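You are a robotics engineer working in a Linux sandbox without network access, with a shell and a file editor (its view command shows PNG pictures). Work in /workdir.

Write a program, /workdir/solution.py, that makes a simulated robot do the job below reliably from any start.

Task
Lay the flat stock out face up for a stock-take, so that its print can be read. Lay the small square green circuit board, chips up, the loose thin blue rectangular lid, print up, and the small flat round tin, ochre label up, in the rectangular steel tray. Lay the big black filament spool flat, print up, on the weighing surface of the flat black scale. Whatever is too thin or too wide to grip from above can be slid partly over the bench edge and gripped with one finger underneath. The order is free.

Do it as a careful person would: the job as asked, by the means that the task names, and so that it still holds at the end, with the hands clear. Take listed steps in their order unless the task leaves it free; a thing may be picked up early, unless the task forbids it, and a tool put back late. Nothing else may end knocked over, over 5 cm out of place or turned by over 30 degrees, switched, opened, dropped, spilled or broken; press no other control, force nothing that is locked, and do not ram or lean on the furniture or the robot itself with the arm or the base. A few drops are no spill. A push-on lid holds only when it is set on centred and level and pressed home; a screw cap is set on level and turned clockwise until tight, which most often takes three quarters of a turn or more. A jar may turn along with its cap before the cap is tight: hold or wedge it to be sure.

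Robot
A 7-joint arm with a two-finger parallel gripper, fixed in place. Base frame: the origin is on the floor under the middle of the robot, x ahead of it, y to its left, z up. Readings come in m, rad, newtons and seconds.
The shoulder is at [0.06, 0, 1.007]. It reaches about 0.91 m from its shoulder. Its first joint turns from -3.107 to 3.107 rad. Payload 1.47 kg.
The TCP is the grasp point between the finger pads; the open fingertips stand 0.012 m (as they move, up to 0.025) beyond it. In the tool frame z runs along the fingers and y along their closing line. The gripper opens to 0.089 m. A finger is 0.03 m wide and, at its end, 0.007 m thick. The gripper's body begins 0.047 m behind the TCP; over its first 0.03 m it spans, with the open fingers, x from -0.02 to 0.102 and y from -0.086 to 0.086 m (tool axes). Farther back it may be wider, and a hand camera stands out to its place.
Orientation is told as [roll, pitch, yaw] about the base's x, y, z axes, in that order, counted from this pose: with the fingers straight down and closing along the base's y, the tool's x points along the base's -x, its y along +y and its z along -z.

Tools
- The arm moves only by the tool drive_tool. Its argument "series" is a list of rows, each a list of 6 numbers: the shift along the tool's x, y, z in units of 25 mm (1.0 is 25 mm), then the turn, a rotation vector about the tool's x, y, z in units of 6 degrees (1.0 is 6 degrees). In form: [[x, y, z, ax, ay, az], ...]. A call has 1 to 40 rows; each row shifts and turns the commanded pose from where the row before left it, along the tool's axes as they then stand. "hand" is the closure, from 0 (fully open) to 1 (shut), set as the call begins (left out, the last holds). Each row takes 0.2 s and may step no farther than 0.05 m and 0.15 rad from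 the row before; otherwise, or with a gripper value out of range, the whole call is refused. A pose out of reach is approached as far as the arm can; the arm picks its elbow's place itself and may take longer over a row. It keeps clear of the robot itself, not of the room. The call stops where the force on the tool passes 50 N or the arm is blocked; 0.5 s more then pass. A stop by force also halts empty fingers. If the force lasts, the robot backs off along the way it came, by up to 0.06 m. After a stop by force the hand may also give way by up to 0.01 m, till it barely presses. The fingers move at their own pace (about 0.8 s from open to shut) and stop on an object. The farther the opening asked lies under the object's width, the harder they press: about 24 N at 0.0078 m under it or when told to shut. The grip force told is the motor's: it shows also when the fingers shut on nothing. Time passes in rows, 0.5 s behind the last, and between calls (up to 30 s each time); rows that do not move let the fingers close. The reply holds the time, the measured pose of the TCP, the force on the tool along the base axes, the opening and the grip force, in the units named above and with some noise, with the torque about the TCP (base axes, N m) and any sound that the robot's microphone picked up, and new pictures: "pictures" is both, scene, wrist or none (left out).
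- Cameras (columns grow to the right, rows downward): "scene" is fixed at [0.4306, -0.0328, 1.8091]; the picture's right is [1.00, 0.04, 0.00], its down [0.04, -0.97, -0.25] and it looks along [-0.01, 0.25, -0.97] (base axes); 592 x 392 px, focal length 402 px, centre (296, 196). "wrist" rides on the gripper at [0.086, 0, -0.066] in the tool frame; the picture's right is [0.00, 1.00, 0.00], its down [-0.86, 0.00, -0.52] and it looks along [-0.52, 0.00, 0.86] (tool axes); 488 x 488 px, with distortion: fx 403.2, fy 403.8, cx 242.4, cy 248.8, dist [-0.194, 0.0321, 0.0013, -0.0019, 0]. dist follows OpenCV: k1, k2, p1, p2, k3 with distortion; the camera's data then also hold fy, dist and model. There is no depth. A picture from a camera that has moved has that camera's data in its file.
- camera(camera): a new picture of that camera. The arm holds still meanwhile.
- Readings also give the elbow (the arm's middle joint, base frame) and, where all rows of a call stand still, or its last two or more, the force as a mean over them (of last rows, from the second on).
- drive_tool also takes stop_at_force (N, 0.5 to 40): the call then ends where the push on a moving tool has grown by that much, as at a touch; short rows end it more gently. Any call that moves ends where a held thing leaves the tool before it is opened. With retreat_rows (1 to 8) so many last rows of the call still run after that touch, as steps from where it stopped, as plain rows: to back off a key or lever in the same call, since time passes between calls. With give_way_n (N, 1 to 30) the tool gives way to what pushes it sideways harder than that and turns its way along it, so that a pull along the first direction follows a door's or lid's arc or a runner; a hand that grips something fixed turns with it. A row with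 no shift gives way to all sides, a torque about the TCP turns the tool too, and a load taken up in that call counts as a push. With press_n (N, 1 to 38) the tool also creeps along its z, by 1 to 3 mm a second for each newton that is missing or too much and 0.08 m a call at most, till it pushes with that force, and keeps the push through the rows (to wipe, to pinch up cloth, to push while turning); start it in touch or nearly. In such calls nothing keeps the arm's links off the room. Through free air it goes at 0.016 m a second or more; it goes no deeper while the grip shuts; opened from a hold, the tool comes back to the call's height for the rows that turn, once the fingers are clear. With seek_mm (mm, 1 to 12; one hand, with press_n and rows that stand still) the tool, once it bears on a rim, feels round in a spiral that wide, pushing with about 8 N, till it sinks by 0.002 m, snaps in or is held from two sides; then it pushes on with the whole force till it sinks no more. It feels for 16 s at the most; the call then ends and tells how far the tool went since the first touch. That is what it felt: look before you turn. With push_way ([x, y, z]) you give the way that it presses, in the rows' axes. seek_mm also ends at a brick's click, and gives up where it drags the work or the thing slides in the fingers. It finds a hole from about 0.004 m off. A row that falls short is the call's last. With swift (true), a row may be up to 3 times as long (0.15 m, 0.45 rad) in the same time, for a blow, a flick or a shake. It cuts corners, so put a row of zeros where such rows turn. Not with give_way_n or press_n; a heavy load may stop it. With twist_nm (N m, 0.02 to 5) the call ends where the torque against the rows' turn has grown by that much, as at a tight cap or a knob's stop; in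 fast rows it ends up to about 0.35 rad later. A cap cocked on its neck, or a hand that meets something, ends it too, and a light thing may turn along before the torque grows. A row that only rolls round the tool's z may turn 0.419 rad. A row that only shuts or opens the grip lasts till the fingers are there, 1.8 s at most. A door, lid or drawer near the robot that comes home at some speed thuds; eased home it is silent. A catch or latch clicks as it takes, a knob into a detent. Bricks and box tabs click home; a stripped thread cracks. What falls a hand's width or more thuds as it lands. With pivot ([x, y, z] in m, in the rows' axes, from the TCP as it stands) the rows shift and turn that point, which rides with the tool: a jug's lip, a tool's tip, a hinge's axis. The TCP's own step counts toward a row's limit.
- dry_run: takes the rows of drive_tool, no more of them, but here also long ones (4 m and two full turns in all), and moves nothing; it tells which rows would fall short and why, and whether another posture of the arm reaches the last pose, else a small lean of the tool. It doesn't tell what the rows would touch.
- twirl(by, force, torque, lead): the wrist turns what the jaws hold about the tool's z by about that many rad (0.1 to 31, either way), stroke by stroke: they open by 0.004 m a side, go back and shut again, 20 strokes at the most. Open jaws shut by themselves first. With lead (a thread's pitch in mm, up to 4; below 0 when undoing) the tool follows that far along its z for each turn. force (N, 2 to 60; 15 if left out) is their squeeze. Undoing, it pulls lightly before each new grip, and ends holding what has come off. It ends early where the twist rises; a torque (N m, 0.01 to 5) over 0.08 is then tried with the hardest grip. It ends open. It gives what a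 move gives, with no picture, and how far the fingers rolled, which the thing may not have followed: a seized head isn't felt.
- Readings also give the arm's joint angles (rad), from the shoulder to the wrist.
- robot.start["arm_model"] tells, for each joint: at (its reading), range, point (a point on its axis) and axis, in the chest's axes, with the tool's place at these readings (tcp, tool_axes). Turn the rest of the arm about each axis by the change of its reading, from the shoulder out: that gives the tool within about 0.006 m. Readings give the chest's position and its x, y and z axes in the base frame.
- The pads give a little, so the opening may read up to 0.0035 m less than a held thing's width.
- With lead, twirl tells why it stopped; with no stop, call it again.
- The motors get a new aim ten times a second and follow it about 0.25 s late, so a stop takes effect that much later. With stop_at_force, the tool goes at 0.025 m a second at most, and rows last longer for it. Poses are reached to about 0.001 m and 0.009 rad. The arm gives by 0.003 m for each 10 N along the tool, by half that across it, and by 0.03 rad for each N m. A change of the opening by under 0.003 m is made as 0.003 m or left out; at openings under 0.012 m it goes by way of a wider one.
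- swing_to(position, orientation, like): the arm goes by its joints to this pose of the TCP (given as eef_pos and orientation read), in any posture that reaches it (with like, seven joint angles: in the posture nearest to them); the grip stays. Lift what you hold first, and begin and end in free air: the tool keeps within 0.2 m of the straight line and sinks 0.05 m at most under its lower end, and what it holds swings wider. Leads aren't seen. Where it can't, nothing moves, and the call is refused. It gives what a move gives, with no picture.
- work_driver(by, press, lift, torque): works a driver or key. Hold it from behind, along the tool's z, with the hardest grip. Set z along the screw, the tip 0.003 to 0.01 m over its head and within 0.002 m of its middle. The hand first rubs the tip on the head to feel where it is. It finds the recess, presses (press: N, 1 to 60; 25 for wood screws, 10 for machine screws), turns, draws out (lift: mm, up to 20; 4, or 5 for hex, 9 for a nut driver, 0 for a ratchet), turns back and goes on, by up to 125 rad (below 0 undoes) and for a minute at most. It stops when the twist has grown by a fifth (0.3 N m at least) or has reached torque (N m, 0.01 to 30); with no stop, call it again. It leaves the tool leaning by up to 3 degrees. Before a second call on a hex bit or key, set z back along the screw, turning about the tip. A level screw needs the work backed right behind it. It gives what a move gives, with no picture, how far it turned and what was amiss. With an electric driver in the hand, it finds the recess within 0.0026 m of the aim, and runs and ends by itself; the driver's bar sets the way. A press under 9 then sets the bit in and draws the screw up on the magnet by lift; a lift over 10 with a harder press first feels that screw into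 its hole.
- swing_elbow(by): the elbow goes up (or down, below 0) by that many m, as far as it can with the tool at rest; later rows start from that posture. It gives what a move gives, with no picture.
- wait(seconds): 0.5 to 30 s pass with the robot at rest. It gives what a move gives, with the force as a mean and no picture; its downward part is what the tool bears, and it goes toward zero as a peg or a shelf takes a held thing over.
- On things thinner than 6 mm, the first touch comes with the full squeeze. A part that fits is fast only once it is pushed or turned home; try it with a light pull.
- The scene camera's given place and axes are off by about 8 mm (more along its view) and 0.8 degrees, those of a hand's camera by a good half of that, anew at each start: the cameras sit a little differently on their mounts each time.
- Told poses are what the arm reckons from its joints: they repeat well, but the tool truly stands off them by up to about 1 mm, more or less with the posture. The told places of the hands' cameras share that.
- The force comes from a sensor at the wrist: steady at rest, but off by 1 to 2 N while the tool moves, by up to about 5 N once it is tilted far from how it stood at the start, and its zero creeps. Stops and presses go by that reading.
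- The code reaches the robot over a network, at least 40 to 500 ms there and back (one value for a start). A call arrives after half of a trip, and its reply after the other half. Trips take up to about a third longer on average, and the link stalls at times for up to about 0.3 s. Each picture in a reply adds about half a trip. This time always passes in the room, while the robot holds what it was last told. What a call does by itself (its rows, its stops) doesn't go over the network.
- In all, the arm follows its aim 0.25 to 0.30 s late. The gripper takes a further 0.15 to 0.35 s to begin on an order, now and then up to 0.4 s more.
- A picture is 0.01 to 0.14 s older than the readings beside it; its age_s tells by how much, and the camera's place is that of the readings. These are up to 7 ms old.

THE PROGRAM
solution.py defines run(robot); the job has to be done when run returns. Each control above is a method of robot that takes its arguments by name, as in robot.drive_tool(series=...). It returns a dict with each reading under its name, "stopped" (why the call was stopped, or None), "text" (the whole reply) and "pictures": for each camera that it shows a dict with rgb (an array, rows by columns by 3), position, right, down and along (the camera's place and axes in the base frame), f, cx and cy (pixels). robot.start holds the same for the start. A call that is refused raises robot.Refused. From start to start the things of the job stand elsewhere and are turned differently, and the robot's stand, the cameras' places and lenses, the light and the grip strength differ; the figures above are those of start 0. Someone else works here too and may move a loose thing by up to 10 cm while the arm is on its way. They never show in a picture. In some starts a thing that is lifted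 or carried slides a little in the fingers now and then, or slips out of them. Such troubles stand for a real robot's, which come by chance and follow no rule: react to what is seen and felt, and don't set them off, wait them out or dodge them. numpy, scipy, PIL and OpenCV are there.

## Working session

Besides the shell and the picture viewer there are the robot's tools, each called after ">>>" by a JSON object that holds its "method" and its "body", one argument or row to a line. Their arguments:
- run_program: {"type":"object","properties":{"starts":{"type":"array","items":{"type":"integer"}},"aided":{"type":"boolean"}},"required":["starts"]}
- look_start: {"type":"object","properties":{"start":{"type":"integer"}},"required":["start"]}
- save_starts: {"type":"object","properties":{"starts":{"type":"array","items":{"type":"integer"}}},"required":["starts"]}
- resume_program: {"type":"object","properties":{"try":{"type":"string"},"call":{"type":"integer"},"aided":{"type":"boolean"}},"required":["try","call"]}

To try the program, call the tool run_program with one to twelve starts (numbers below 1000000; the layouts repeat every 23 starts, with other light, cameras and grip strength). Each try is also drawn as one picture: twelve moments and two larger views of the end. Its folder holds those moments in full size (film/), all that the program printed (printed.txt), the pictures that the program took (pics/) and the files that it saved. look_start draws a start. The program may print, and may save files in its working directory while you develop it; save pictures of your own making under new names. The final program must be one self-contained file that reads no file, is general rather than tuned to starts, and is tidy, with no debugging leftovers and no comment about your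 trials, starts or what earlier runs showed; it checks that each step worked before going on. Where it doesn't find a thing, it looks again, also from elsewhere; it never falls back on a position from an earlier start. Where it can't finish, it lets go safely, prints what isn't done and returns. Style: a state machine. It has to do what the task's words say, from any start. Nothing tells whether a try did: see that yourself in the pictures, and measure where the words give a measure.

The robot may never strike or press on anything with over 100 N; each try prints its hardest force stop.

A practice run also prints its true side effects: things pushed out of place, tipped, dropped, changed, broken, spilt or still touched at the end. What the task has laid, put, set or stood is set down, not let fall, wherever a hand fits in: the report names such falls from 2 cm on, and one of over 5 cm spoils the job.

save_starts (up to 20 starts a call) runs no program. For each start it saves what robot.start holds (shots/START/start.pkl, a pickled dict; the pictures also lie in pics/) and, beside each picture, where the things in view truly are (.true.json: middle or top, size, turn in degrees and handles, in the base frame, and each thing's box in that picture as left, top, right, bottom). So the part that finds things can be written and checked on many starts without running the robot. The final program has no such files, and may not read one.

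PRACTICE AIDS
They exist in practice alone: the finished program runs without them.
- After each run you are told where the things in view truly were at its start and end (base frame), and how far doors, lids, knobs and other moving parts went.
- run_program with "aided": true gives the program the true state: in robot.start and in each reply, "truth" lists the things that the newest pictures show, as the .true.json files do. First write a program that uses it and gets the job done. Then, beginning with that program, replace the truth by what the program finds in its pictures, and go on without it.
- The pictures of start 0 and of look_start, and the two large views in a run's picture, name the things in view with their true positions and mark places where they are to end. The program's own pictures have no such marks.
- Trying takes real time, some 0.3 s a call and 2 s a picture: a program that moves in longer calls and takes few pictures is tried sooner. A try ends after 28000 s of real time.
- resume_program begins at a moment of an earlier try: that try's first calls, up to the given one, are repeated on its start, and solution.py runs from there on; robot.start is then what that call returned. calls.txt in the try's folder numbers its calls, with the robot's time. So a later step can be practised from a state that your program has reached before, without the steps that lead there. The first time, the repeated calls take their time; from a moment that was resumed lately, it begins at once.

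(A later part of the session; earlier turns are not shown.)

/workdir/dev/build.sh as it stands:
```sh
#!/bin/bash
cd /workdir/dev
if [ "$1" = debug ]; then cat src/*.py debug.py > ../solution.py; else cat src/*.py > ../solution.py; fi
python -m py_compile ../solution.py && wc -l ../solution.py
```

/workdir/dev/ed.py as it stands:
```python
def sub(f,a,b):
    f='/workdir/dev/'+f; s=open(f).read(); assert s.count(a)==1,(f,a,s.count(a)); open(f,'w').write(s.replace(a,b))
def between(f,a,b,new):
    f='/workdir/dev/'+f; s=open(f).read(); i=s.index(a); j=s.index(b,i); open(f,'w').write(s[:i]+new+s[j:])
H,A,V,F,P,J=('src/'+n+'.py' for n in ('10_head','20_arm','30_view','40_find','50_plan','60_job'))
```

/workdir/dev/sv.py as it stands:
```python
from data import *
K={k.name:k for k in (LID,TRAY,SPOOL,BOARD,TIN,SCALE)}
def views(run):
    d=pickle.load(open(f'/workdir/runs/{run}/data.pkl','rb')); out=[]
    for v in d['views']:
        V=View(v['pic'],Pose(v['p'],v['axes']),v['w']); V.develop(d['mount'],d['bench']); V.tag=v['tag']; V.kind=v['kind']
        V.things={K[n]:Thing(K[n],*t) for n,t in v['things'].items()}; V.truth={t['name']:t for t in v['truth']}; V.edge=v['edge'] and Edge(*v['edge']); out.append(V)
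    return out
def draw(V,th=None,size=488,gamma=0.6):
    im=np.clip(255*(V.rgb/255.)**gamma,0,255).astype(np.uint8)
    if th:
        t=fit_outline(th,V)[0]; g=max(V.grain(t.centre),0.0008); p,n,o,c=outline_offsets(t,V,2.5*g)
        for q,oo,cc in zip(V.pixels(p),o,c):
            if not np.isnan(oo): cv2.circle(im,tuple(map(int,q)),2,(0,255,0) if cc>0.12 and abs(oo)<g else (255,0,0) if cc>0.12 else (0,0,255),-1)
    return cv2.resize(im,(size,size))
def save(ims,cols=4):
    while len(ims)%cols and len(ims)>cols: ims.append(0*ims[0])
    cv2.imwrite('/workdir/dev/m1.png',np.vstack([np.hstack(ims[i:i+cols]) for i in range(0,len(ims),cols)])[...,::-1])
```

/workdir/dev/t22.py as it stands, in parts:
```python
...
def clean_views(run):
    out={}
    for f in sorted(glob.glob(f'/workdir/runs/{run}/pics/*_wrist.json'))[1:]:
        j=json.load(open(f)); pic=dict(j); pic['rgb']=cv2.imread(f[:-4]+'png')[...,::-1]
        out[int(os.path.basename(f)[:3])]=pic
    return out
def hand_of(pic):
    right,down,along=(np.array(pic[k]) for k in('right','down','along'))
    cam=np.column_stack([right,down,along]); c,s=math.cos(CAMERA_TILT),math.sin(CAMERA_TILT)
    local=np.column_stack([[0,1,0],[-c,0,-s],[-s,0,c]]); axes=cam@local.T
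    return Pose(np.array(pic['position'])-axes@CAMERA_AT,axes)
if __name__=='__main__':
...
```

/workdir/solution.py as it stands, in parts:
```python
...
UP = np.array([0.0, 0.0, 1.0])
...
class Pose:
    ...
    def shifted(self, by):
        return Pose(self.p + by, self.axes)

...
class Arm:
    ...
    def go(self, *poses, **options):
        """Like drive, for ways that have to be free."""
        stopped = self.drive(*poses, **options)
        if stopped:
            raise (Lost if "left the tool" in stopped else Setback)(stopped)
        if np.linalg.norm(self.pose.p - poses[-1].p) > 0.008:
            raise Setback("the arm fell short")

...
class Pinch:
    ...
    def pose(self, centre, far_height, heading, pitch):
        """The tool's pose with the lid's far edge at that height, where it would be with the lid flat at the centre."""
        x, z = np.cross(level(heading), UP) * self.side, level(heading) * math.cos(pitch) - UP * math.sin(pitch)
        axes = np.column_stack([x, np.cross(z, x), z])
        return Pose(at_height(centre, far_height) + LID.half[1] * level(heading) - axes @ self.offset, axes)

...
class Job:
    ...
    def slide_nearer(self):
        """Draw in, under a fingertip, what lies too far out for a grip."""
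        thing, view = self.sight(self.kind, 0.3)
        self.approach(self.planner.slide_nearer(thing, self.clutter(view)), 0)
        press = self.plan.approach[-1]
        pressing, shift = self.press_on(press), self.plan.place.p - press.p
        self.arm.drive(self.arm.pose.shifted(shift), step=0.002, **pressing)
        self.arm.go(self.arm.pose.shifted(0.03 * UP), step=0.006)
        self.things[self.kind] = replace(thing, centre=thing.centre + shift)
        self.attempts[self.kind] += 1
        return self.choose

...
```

>>> {"method": "run_program", "body": {
  "starts": [2,17,5]
}}

```text
start 2: the program ran to its end; ended at 623 s after 285 calls; force stops 0; side effects: none; picture: runs/042_start2/film.png
truly, at the start (base frame, m): power board middle [0.753, -0.11, 0.765], turned 59.0 degrees; steel charging tray middle [0.39, -0.14, 0.767], turned -90.0 degrees; screw box lid middle [0.39, 0.06, 0.761], turned -90.0 degrees; flux tin middle [0.728, 0.02, 0.767], turned -53.0 degrees; black filament spool middle [0.415, 0.249, 0.79], turned 154.0 degrees; kitchen scale pan top [0.468, 0.535, 0.778], turned -90.0 degrees; checker load key middle [0.627, -0.215, 0.783], slid to -0.0 (shut 0.0, open 0.002); battery checker middle [0.635, -0.18, 0.774], turned -90.0 degrees; radio throttle stick middle [0.69, -0.32, 0.821], turned to -25.0 degrees (shut -25.0, open 25.0); radio power key middle [0.698, -0.365, 0.801], slid to -0.0 (shut 0.0, open 0.002); radio roll stick middle [0.702, -0.41, 0.823], turned to -0.0 degrees (shut -25.0, open 25.0); radio transmitter middle [0.737, -0.365, 0.78], turned -90.0 degrees; radio arm key middle [0.753, -0.305, 0.801], slid to -0.0 (shut 0.0, open 0.002); white propeller middle [0.595, 0.0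, 0.769], turned -90.0 degrees; long cable small plug middle [0.6, -0.511, 0.763], turned 0.0 degrees; short cable small plug middle [0.64, -0.541, 0.763], turned 0.0 degrees
truly, at the end (base frame, m): power board middle [0.385, -0.091, 0.769], turned 30.0 degrees; steel charging tray middle [0.39, -0.14, 0.767], turned -90.0 degrees; screw box lid middle [0.427, -0.182, 0.765], turned -90.0 degrees; flux tin middle [0.364, -0.183, 0.771], turned -121.0 degrees; black filament spool middle [0.471, 0.538, 0.808], turned 152.0 degrees; kitchen scale pan top [0.468, 0.535, 0.778], turned -90.0 degrees; flux remover button middle [0.615, 0.605, 0.893], slid to -0.0 (shut 0.0, open 0.003); kitchen scale tare button middle [0.364, 0.48, 0.779], slid to -0.0 (shut 0.0, open 0.002); kitchen scale middle [0.45, 0.535, 0.769], turned -90.0 degrees; flux remover can middle [0.615, 0.605, 0.822], turned -90.0 degrees; sponge middle [0.65, 0.38, 0.776]
truly, parts that move: checker load key slides from 0 (shut) to 2 (open) mm: -0 at the start, -0 to -0 on the way, -0 at the end; radio throttle stick turns from -25 (shut) to 25 (open) degrees: -25 at the start, -25 to -25 on the way, -25 at the end; radio power key slides from 0 (shut) to 2 (open) mm: -0 at the start, -0 to -0 on the way, -0 at the end; radio roll stick turns from -25 (shut) to 25 (open) degrees: -0 at the start, -0 to -0 on the way, -0 at the end; radio arm key slides from 0 (shut) to 2 (open) mm: -0 at the start, -0 to -0 on the way, -0 at the end; kitchen scale tare button slides from 0 (shut) to 2 (open) mm: -0 at the start, -0 to -0 on the way, -0 at the end; flux remover button slides from 0 (shut) to 3 (open) mm: -0 at the start, -0 to -0 on the way, -0 at the end; charger start key slides from 0 (shut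) to 2 (open) mm: -0 at the start, -0 to -0 on the way, -0 at the end
spool, grip: it has moved
face down? False (forced)
lid carry of 7 poses at 205
lid, carry: stopped in row 38: the held thing left the tool; the commanded pose is now the measured one
face down? False (forced)
lid, slide_lid: it does not follow the fingers
face down? False (forced)
lid, slide_lid: it does not follow the fingers
face down? False (forced)
lid carry of 7 poses at 482
face down? True 
lid carry of 7 poses at 574
done: the spool face up in its place, the scale
done: the lid face up in its place, the tray
done: the board face up in its place, the tray
done: the tin face up in its place, the tray

start 17: the program ran to its end; ended at 395 s after 197 calls; force stops 0; side effects: none; picture: runs/042_start17/film.png
truly, at the start (base frame, m): power board middle [0.609, 0.384, 0.765], turned -76.0 degrees; steel charging tray middle [0.582, 0.056, 0.767], turned -83.0 degrees; screw box lid middle [0.304, 0.247, 0.761], turned -45.0 degrees; flux tin middle [0.354, 0.453, 0.767], turned -63.0 degrees; black filament spool middle [0.148, 0.47, 0.79], turned -42.0 degrees; kitchen scale pan top [0.023, 0.639, 0.778], turned -45.0 degrees; paint brush middle [0.392, 0.52, 0.768], turned -45.0 degrees; white propeller middle [0.491, 0.35, 0.769], turned -45.0 degrees; thrust stand arm key middle [0.561, 0.587, 0.797], slid to -0.0 (shut 0.0, open 0.002); thrust stand throttle dial middle [0.607, 0.55, 0.805], turned to 0.0 degrees (shut 0.0, open 180.0); sponge middle [0.262, 0.658, 0.776]; battery checker middle [0.647, 0.251, 0.774], turned -45.0 degrees
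truly, at the end (base frame, m): power board middle [0.597, 0.102, 0.769], turned -173.0 degrees; steel charging tray middle [0.582, 0.056, 0.767], turned -83.0 degrees; screw box lid middle [0.62, 0.01, 0.765], turned -84.0 degrees; flux tin middle [0.564, 0.01, 0.771], turned -124.0 degrees; black filament spool middle [0.023, 0.639, 0.808], turned -43.0 degrees; kitchen scale pan top [0.023, 0.639, 0.778], turned -45.0 degrees; flux remover button middle [0.078, 0.792, 0.893], slid to -0.0 (shut 0.0, open 0.003); kitchen scale tare button middle [-0.011, 0.526, 0.779], slid to -0.0 (shut 0.0, open 0.002); kitchen scale middle [0.011, 0.626, 0.769], turned -45.0 degrees; flux remover can middle [0.078, 0.792, 0.822], turned -45.0 degrees; sponge middle [0.262, 0.658, 0.776]
truly, parts that move: thrust stand arm key slides from 0 (shut) to 2 (open) mm: -0 at the start, -0 to -0 on the way, -0 at the end; thrust stand throttle dial turns from 0 (shut) to 180 (open) degrees: 0 at the start, 0 to 0 on the way, 0 at the end; checker load key slides from 0 (shut) to 2 (open) mm: -0 at the start, -0 to -0 on the way, -0 at the end; kitchen scale tare button slides from 0 (shut) to 2 (open) mm: -0 at the start, -0 to -0 on the way, -0 at the end; flux remover button slides from 0 (shut) to 3 (open) mm: -0 at the start, -0 to -0 on the way, -0 at the end; radio throttle stick turns from -25 (shut) to 25 (open) degrees: -25 at the start, -25 to -25 on the way, -25 at the end; radio roll stick turns from -25 (shut) to 25 (open) degrees: -0 at the start, -0 to -0 on the way, -0 at the end; charger mode dial turns from 0 (shut) to 180 (open) degrees: 0 at the start, 0 to 0 on the way, 0 at the end
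spool, grip: it has moved
face down? False (forced)
lid carry of 7 poses at 189
face down? True 
lid carry of 7 poses at 271
done: the spool face up in its place, the scale
done: the lid face up in its place, the tray
done: the board face up in its place, the tray
done: the tin face up in its place, the tray

start 5: the program ran to its end; ended at 502 s after 234 calls; force stops 0; side effects: none; picture: runs/042_start5/film.png
truly, at the start (base frame, m): power board middle [0.882, -0.016, 0.765], turned -65.0 degrees; steel charging tray middle [0.798, -0.133, 0.767], turned -57.0 degrees; screw box lid middle [0.516, 0.106, 0.761], turned -45.0 degrees; flux tin middle [0.589, 0.001, 0.767], turned -119.0 degrees; black filament spool middle [0.448, 0.262, 0.79], turned -137.0 degrees; kitchen scale pan top [0.235, 0.497, 0.778], turned -45.0 degrees; sponge middle [0.474, 0.516, 0.776]; paint brush middle [0.605, 0.378, 0.768], turned -45.0 degrees; kitchen scale tare button middle [0.201, 0.385, 0.779], slid to -0.0 (shut 0.0, open 0.002); flux remover button middle [0.29, 0.651, 0.893], slid to -0.0 (shut 0.0, open 0.003); kitchen scale middle [0.223, 0.484, 0.769], turned -45.0 degrees; wire offcut middle [0.53, 0.551, 0.761], turned -25.0 degrees; wire offcut middle [0.556, 0.541, 0.761], turned 85.0 degrees; flux remover can middle [0.29, 0.651, 0.822], turned -45.0 degrees; white propeller middle [0.704, 0.209, 0.769], turned -45.0 degrees
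truly, at the end (base frame, m): power board middle [0.807, -0.177, 0.769], turned -56.0 degrees; steel charging tray middle [0.798, -0.133, 0.767], turned -57.0 degrees; screw box lid middle [0.773, -0.102, 0.765], turned -132.0 degrees; flux tin middle [0.835, -0.125, 0.771], turned -41.0 degrees; black filament spool middle [0.234, 0.501, 0.808], turned -135.0 degrees; kitchen scale pan top [0.235, 0.497, 0.778], turned -45.0 degrees; flux remover button middle [0.29, 0.651, 0.893], slid to -0.0 (shut 0.0, open 0.003); kitchen scale tare button middle [0.201, 0.385, 0.779], slid to -0.0 (shut 0.0, open 0.002); kitchen scale middle [0.223, 0.484, 0.769], turned -45.0 degrees; flux remover can middle [0.29, 0.651, 0.822], turned -45.0 degrees; sponge middle [0.474, 0.516, 0.776]
truly, parts that move: kitchen scale tare button slides from 0 (shut) to 2 (open) mm: -0 at the start, -0 to -0 on the way, -0 at the end; flux remover button slides from 0 (shut) to 3 (open) mm: -0 at the start, -0 to -0 on the way, -0 at the end; thrust stand arm key slides from 0 (shut) to 2 (open) mm: -0 at the start, -0 to -0 on the way, -0 at the end; thrust stand throttle dial turns from 0 (shut) to 180 (open) degrees: 0 at the start, 0 to 0 on the way, 0 at the end; checker load key slides from 0 (shut) to 2 (open) mm: -0 at the start, -0 to -0 on the way, -0 at the end; tape drawer slides from 0 (shut) to 320 (open) mm: 0 at the start, 0 to 0 on the way, 0 at the end; spares drawer slides from 0 (shut) to 320 (open) mm: 0 at the start, 0 to 0 on the way, 0 at the end; radio throttle stick turns from -25 (shut) to 25 (open) degrees: -25 at the start, -25 to -25 on the way, -25 at the end
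face down? False (forced)
lid carry of 7 poses at 165
face down? True 
lid carry of 7 poses at 254
board pushed out to 0.890
board, slide_nearer: the arm fell short
board, take_from_above: the board is not where it was
done: the spool face up in its place, the scale
done: the lid face up in its place, the tray
done: the board face up in its place, the tray
done: the tin face up in its place, the tray
```

```bash
cd /workdir && cp dev/solution_033.py solution.py && cd dev && cat > t35.py <<'E'
from t22 import *
run=sys.argv[1]; P=clean_views(run); keys=[k for k in sorted(P) if int(sys.argv[2])<=k<=int(sys.argv[3])]
for k in keys: h=hand_of(P[k]); print(k,np.round(h.p,3),'cam z %.2f'%P[k]['position'][2],end=' | ')
if len(sys.argv)>4:
    ks=list(map(int,sys.argv[4].split(','))); ims=[]
    for k in ks:
        im=cv2.resize(P[k]['rgb'].copy(),(256,256),interpolation=cv2.INTER_AREA); cv2.putText(im,str(k),(4,16),0,0.6,(255,0,0),2); ims.append(im)
    save(ims,5)
E
python t35.py 042_start2 100 250; echo; echo; python t35.py 042_start5 140 260
```

```text
104 [0.292 0.281 0.9  ] cam z 1.00 | 112 [0.244 0.311 0.821] cam z 0.82 | 123 [ 0.7   -0.     1.109] cam z 1.21 | 125 [ 0.587 -0.363  1.109] cam z 1.21 | 127 [ 0.291 -0.598  1.109] cam z 1.21 | 130 [0.588 0.362 1.108] cam z 1.21 | 132 [0.291 0.596 1.109] cam z 1.21 | 135 [ 0.353 -0.125  1.003] cam z 1.10 | 137 [0.291 0.281 1.141] cam z 1.24 | 143 [0.39  0.296 0.828] cam z 0.91 | 147 [0.391 0.296 0.788] cam z 0.87 | 150 [0.353 0.306 0.788] cam z 0.87 | 154 [ 0.353 -0.125  1.002] cam z 1.10 | 157 [0.313 0.272 1.139] cam z 1.24 | 162 [0.356 0.31  0.828] cam z 0.90 | 167 [0.356 0.311 0.786] cam z 0.86 | 169 [0.342 0.32  0.786] cam z 0.86 | 171 [0.332 0.32  0.786] cam z 0.86 | 175 [ 0.352 -0.125  1.002] cam z 1.10 | 179 [ 0.713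 -0.103  0.964] cam z 1.06 | 183 [ 0.712 -0.104  0.934] cam z 1.03 | 189 [ 0.75  -0.109  0.83 ] cam z 0.93 | 196 [ 0.382 -0.089  0.83 ] cam z 0.93 | 198 [ 0.383 -0.089  0.8  ] cam z 0.90 | 205 [ 0.352 -0.125  1.003] cam z 1.10 | 208 [0.687 0.019 0.944] cam z 1.05 | 215 [0.725 0.018 0.83 ] cam z 0.93 | 221 [ 0.361 -0.184  0.83 ] cam z 0.93 | 223 [ 0.361 -0.184  0.802] cam z 0.90 | 230 [ 0.352 -0.125  1.003] cam z 1.10 | 232 [0.29  0.292 1.139] cam z 1.24 | 238 [0.327 0.326 0.828] cam z 0.91 | 242 [0.328 0.326 0.788] cam z 0.87 | 244 [0.329 0.336 0.788] cam z 0.87 | 246 [0.329 0.344 0.788] cam z 0.87 | 248 [0.329 0.343 0.788] cam z 0.87 | 

148 [ 0.755 -0.09   0.836] cam z 0.89 | 150 [ 0.755 -0.092  0.813] cam z 0.86 | 158 [ 0.758 -0.124  1.003] cam z 1.10 | 162 [ 0.843 -0.013  0.964] cam z 1.06 | 178 [ 0.884 -0.014  0.953] cam z 1.06 | 182 [ 0.878 -0.012  0.924] cam z 1.03 | 187 [ 0.872 -0.013  0.952] cam z 1.06 | 203 [ 0.758 -0.124  1.002] cam z 1.10 | 206 [ 0.878 -0.012  0.922] cam z 1.03 | 210 [0.7   0.001 1.109] cam z 1.21 | 212 [ 0.59  -0.361  1.108] cam z 1.21 | 214 [0.59  0.362 1.109] cam z 1.21 | 216 [0.292 0.598 1.109] cam z 1.21 | 218 [-0.066  0.635  1.109] cam z 1.21 | 221 [ 0.759 -0.123  1.004] cam z 1.11 | 224 [ 0.855 -0.01   0.933] cam z 1.03 | 230 [ 0.888 -0.013  0.83 ] cam z 0.94 | 237 [ 0.799 -0.182  0.829] cam z 0.94 | 239 [ 0.799 -0.182  0.8  ] cam z 0.91 | 245 [ 0.758 -0.124  1.003] cam z 1.10 | 249 [0.548 0.003 0.944] cam z 1.04 | 255 [0.585 0.004 0.83 ] cam z 0.93 | 
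```

```bash
cd /workdir/dev && python t35.py 042_start2 100 250 137,143,147,150,157,162,167,169,171,232 >/dev/null; cp m1.png m2.png; python t35.py 042_start5 140 260 162,178,182,187,206 > /dev/null; python -c "
import cv2,numpy as np
cv2.imwrite('m2.png',np.vstack([cv2.imread('m2.png'),cv2.imread('m1.png')]))"; sed -n 150,185p ../runs/042_start5/calls.txt | tr '\n' ';'
```

```text
150 334.3 s drive_tool;151 334.6 s camera;152 338.1 s drive_tool;153 339.3 s drive_tool;154 340.4 s swing_to;155 341.6 s drive_tool;156 341.9 s camera;157 345.0 s drive_tool;158 346.8 s drive_tool;159 349.3 s swing_to;160 351.2 s drive_tool;161 351.5 s dry_run;162 356.9 s drive_tool;163 358.5 s drive_tool;164 365.5 s drive_tool;165 367.6 s drive_tool;166 370.0 s drive_tool;167 372.0 s drive_tool;168 374.2 s drive_tool;169 375.8 s swing_to;170 376.1 s camera;171 379.7 s swing_to;172 381.7 s drive_tool;173 382.0 s camera;174 383.6 s drive_tool;175 385.4 s swing_to;176 385.7 s camera;177 388.4 s swing_to;178 388.7 s camera;179 392.1 s swing_to;180 392.4 s camera;181 394.3 s swing_to;182 394.5 s camera;183 397.0 s swing_to;184 397.2 s camera;185 410.7 s swing_to;
```

View /workdir/dev/m2.png

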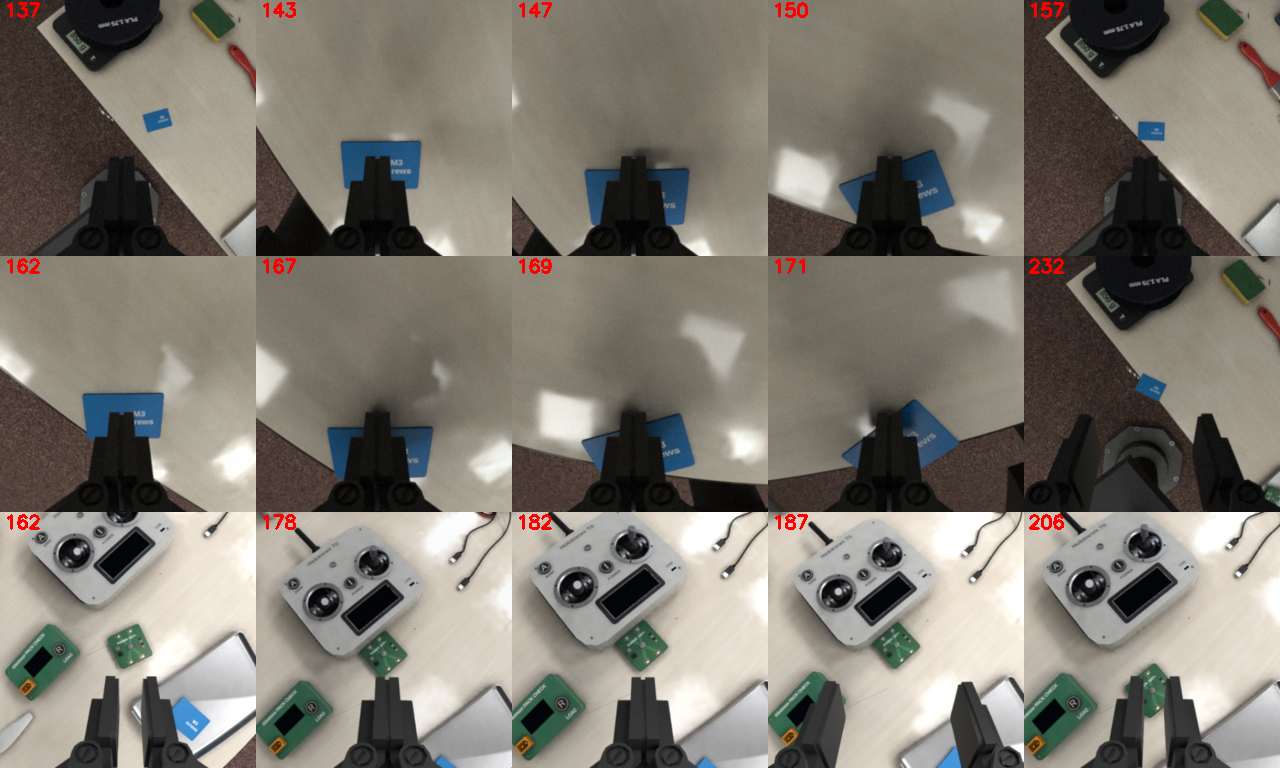

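```bash
cd /workdir/dev && python - <<'E'
from ed import *
sub(J,'''        self.arm.go(self.arm.pose.shifted(0.03 * UP), step=0.006)
        self.things[self.kind] = replace(thing, centre=thing.centre + shift)
''','''        self.things[self.kind] = replace(thing, centre=thing.centre + shift)
        self.arm.go(self.arm.pose.shifted(0.03 * UP), step=0.006)
''')
E
./build.sh && cp ../solution.py solution_043.py && rm -rf src_043 && cp -r src src_043 && awk 'length>120' ../solution.py; python -m pyflakes ../solution.py 2>&1 | head; diff solution_033.py ../solution.py
```

```text
1481 ../solution.py
python3.13: No module named pyflakes
5,6c5,7
< and pinched by its faces. The board and the tin are gripped from above. A state machine (Job)
< looks again before each grip, checks each step and repeats what has not worked.
---
> and pinched by its faces, and turned over if it lies face down. The board and the tin are gripped
> from above. A state machine (Job) looks again before each grip, checks each step and repeats what
> has not worked.
731a733,740
> def is_face_down(thing, view):
>     """Whether its top is all in sight and plain: print and chips are small gaps in its tint, shadows are not."""
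>     points = grid(thing.centre, max(thing.kind.half), 0.001)
>     tint, top = thing.kind.tint(view.sample(points)), thing.distance(points) < -0.004
>     gaps = cv2.morphologyEx(np.nan_to_num(tint), cv2.MORPH_BLACKHAT, np.ones((11, 11)))
>     return bool(np.isfinite(tint[top]).all() and np.percentile(gaps[top], 99) < 0.12)
> 
> 
814a824
>         self.others = [other for other in known.values() if other.kind is not thing.kind]
826a837,843
>     def blocks(self, thing, goal):
>         """Whether sliding the thing to the goal would push one of the things of the job."""
>         rim = thing.outline(48)[0]
>         local = thing.frame.to_local(rim)
>         swept = np.array([frame.to_world(local) for frame in thing.frame.steps_to(goal.frame, 0.005, 0.1)])
>         return any(other.distance(swept).min() < min(other.distance(rim).min(), 0.004) - 0.001 for other in self.others)
> 
873,874c890,891
< def press_pose(thing, heading, tilt):
<     """The lower edge of the shut fingertips just beyond the thing's middle, where the lid stays over the bench."""
---
> def press_pose(point, heading, tilt):
>     """The lower edge of the shut fingertips on the point."""
876c893
<     return Pose(thing.centre + 0.004 * level(heading) - axes @ [-0.015, 0, tip_length(0)], axes)
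---
>     return Pose(point - axes @ [-0.015, 0, tip_length(0)], axes)
917a935,940
> def half_roll(pose, way):
>     """The poses that turn the pinched lid over, a little higher while it stands on edge."""
>     return [Pose(pose.p + rise * UP, pose.axes @ rotation([0, 0, way * angle]))
>             for rise, angle in ((0.025, math.pi / 2), (0, math.pi))]
> 
> 
1044,1045c1067,1069
<     def pinch(self, lid, edge, spots):
<         for slack, side in itertools.product((1, 4, math.inf), (1, -1)):
---
>     def pinch(self, lid, edge, spots, face_down):
>         """From the edge to the tray; a lid that lies face down is turned over on the way."""
>         for slack, side, roll in itertools.product((1, 4, math.inf), (1, -1), (1, -1) if face_down else (0,)):
1047a1072,1073
>             if roll:
>                 pinch, lift = replace(pinch, side=-side), lift + half_roll(lift[-1], roll)
1054,1055c1080,1081
<     def _slides(self, thing, goal, headings, tilts):
<         goal = replace(goal, yaw=thing.yaw + wrap(goal.yaw - thing.yaw, math.pi))
---
>     def _slides(self, thing, goal, headings, tilts, ahead=0.004):
>         """Plans to draw the thing to the goal, pressing that far beyond its middle."""
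1057c1083
<             press = press_pose(thing, heading, tilt)
---
>             press = press_pose(thing.centre + ahead * level(heading), heading, tilt)
1063c1089
<     def slide_to_edge(self, lid, edge, spots, clutter):
---
>     def slide_to_edge(self, lid, edge, spots, face_down, clutter):
1066c1092
<         for along, slant in itertools.product(np.arange(-14, 15) * 0.025, (0, 0.35, -0.35, 0.65, -0.65, 0.9, -0.9)):
---
>         for along, slant in itertools.product(np.arange(-20, 21) * 0.025, (0, 0.35, -0.35, 0.65, -0.65, 0.9, -0.9)):
1068,1070c1094,1096
<             goal = Thing(LID, centre, bearing(edge.along) + slant)
<             turn = abs(wrap(goal.yaw - lid.yaw, math.pi))
<             goals.append((clutter.between(lid, goal) + 5 * abs(along) + abs(slant) + 0.5 * turn, goal))
---
>             turn = wrap(bearing(edge.along) + slant - lid.yaw, math.pi)
>             goal = Thing(LID, centre, lid.yaw + turn)
>             goals.append((clutter.between(lid, goal) + 5 * abs(along) + abs(slant) + 0.5 * abs(turn), goal))
1073c1099,1100
<             if all(next(self.pinch(place, edge, spots), None) for place in nearby):
---
>             pinches = (next(self.pinch(place, edge, spots, face_down), None) for place in nearby)
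>             if not clutter.blocks(lid, goal) and all(pinches):
1077c1104
<         """Toward the robot, over free bench."""
---
>         """Toward the robot, over free bench, by its near side."""
1082c1109,1110
<             yield from self._slides(thing, goal, [outward], [0.8, 1.0, 1.15])
---
>             if not clutter.blocks(thing, goal):
>                 yield from self._slides(thing, goal, [outward], [0.8, 1.05], -0.6 * thing.kind.half[0])
1118a1147
>         self.face_down = dict.fromkeys(GOES_TO, False)
1168c1197
<             self.things[SPOOL] = spool
---
>             self.things[SPOOL], self.face_down[SPOOL] = spool, is_face_down(spool, view)
1185c1214
<                 self.things[thing.kind] = thing
---
>                 self.things[thing.kind], self.face_down[thing.kind] = thing, is_face_down(thing, view)
1216d1244
<         self.arm.go(self.arm.pose.shifted(0.03 * UP), step=0.006)
1217a1246
>         self.arm.go(self.arm.pose.shifted(0.03 * UP), step=0.006)
1241c1270,1271
<         self.approach(self.planner.slide_to_edge(lid, self.edge, self.spots(), clutter), 0)
---
>         self.face_down[LID] = is_face_down(lid, view)
>         self.approach(self.planner.slide_to_edge(lid, self.edge, self.spots(), self.face_down[LID], clutter), 0)
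1281c1311
<         self.approach(self.planner.pinch(lid, self.edge, self.spots()), 0.02)
---
>         self.approach(self.planner.pinch(lid, self.edge, self.spots(), self.face_down[LID]), 0.02)
1347c1377
<             outcome = "done" if kind in self.done else "NOT DONE"
---
>             outcome = "done" if kind in self.done and not self.face_down[kind] else "NOT DONE"
```

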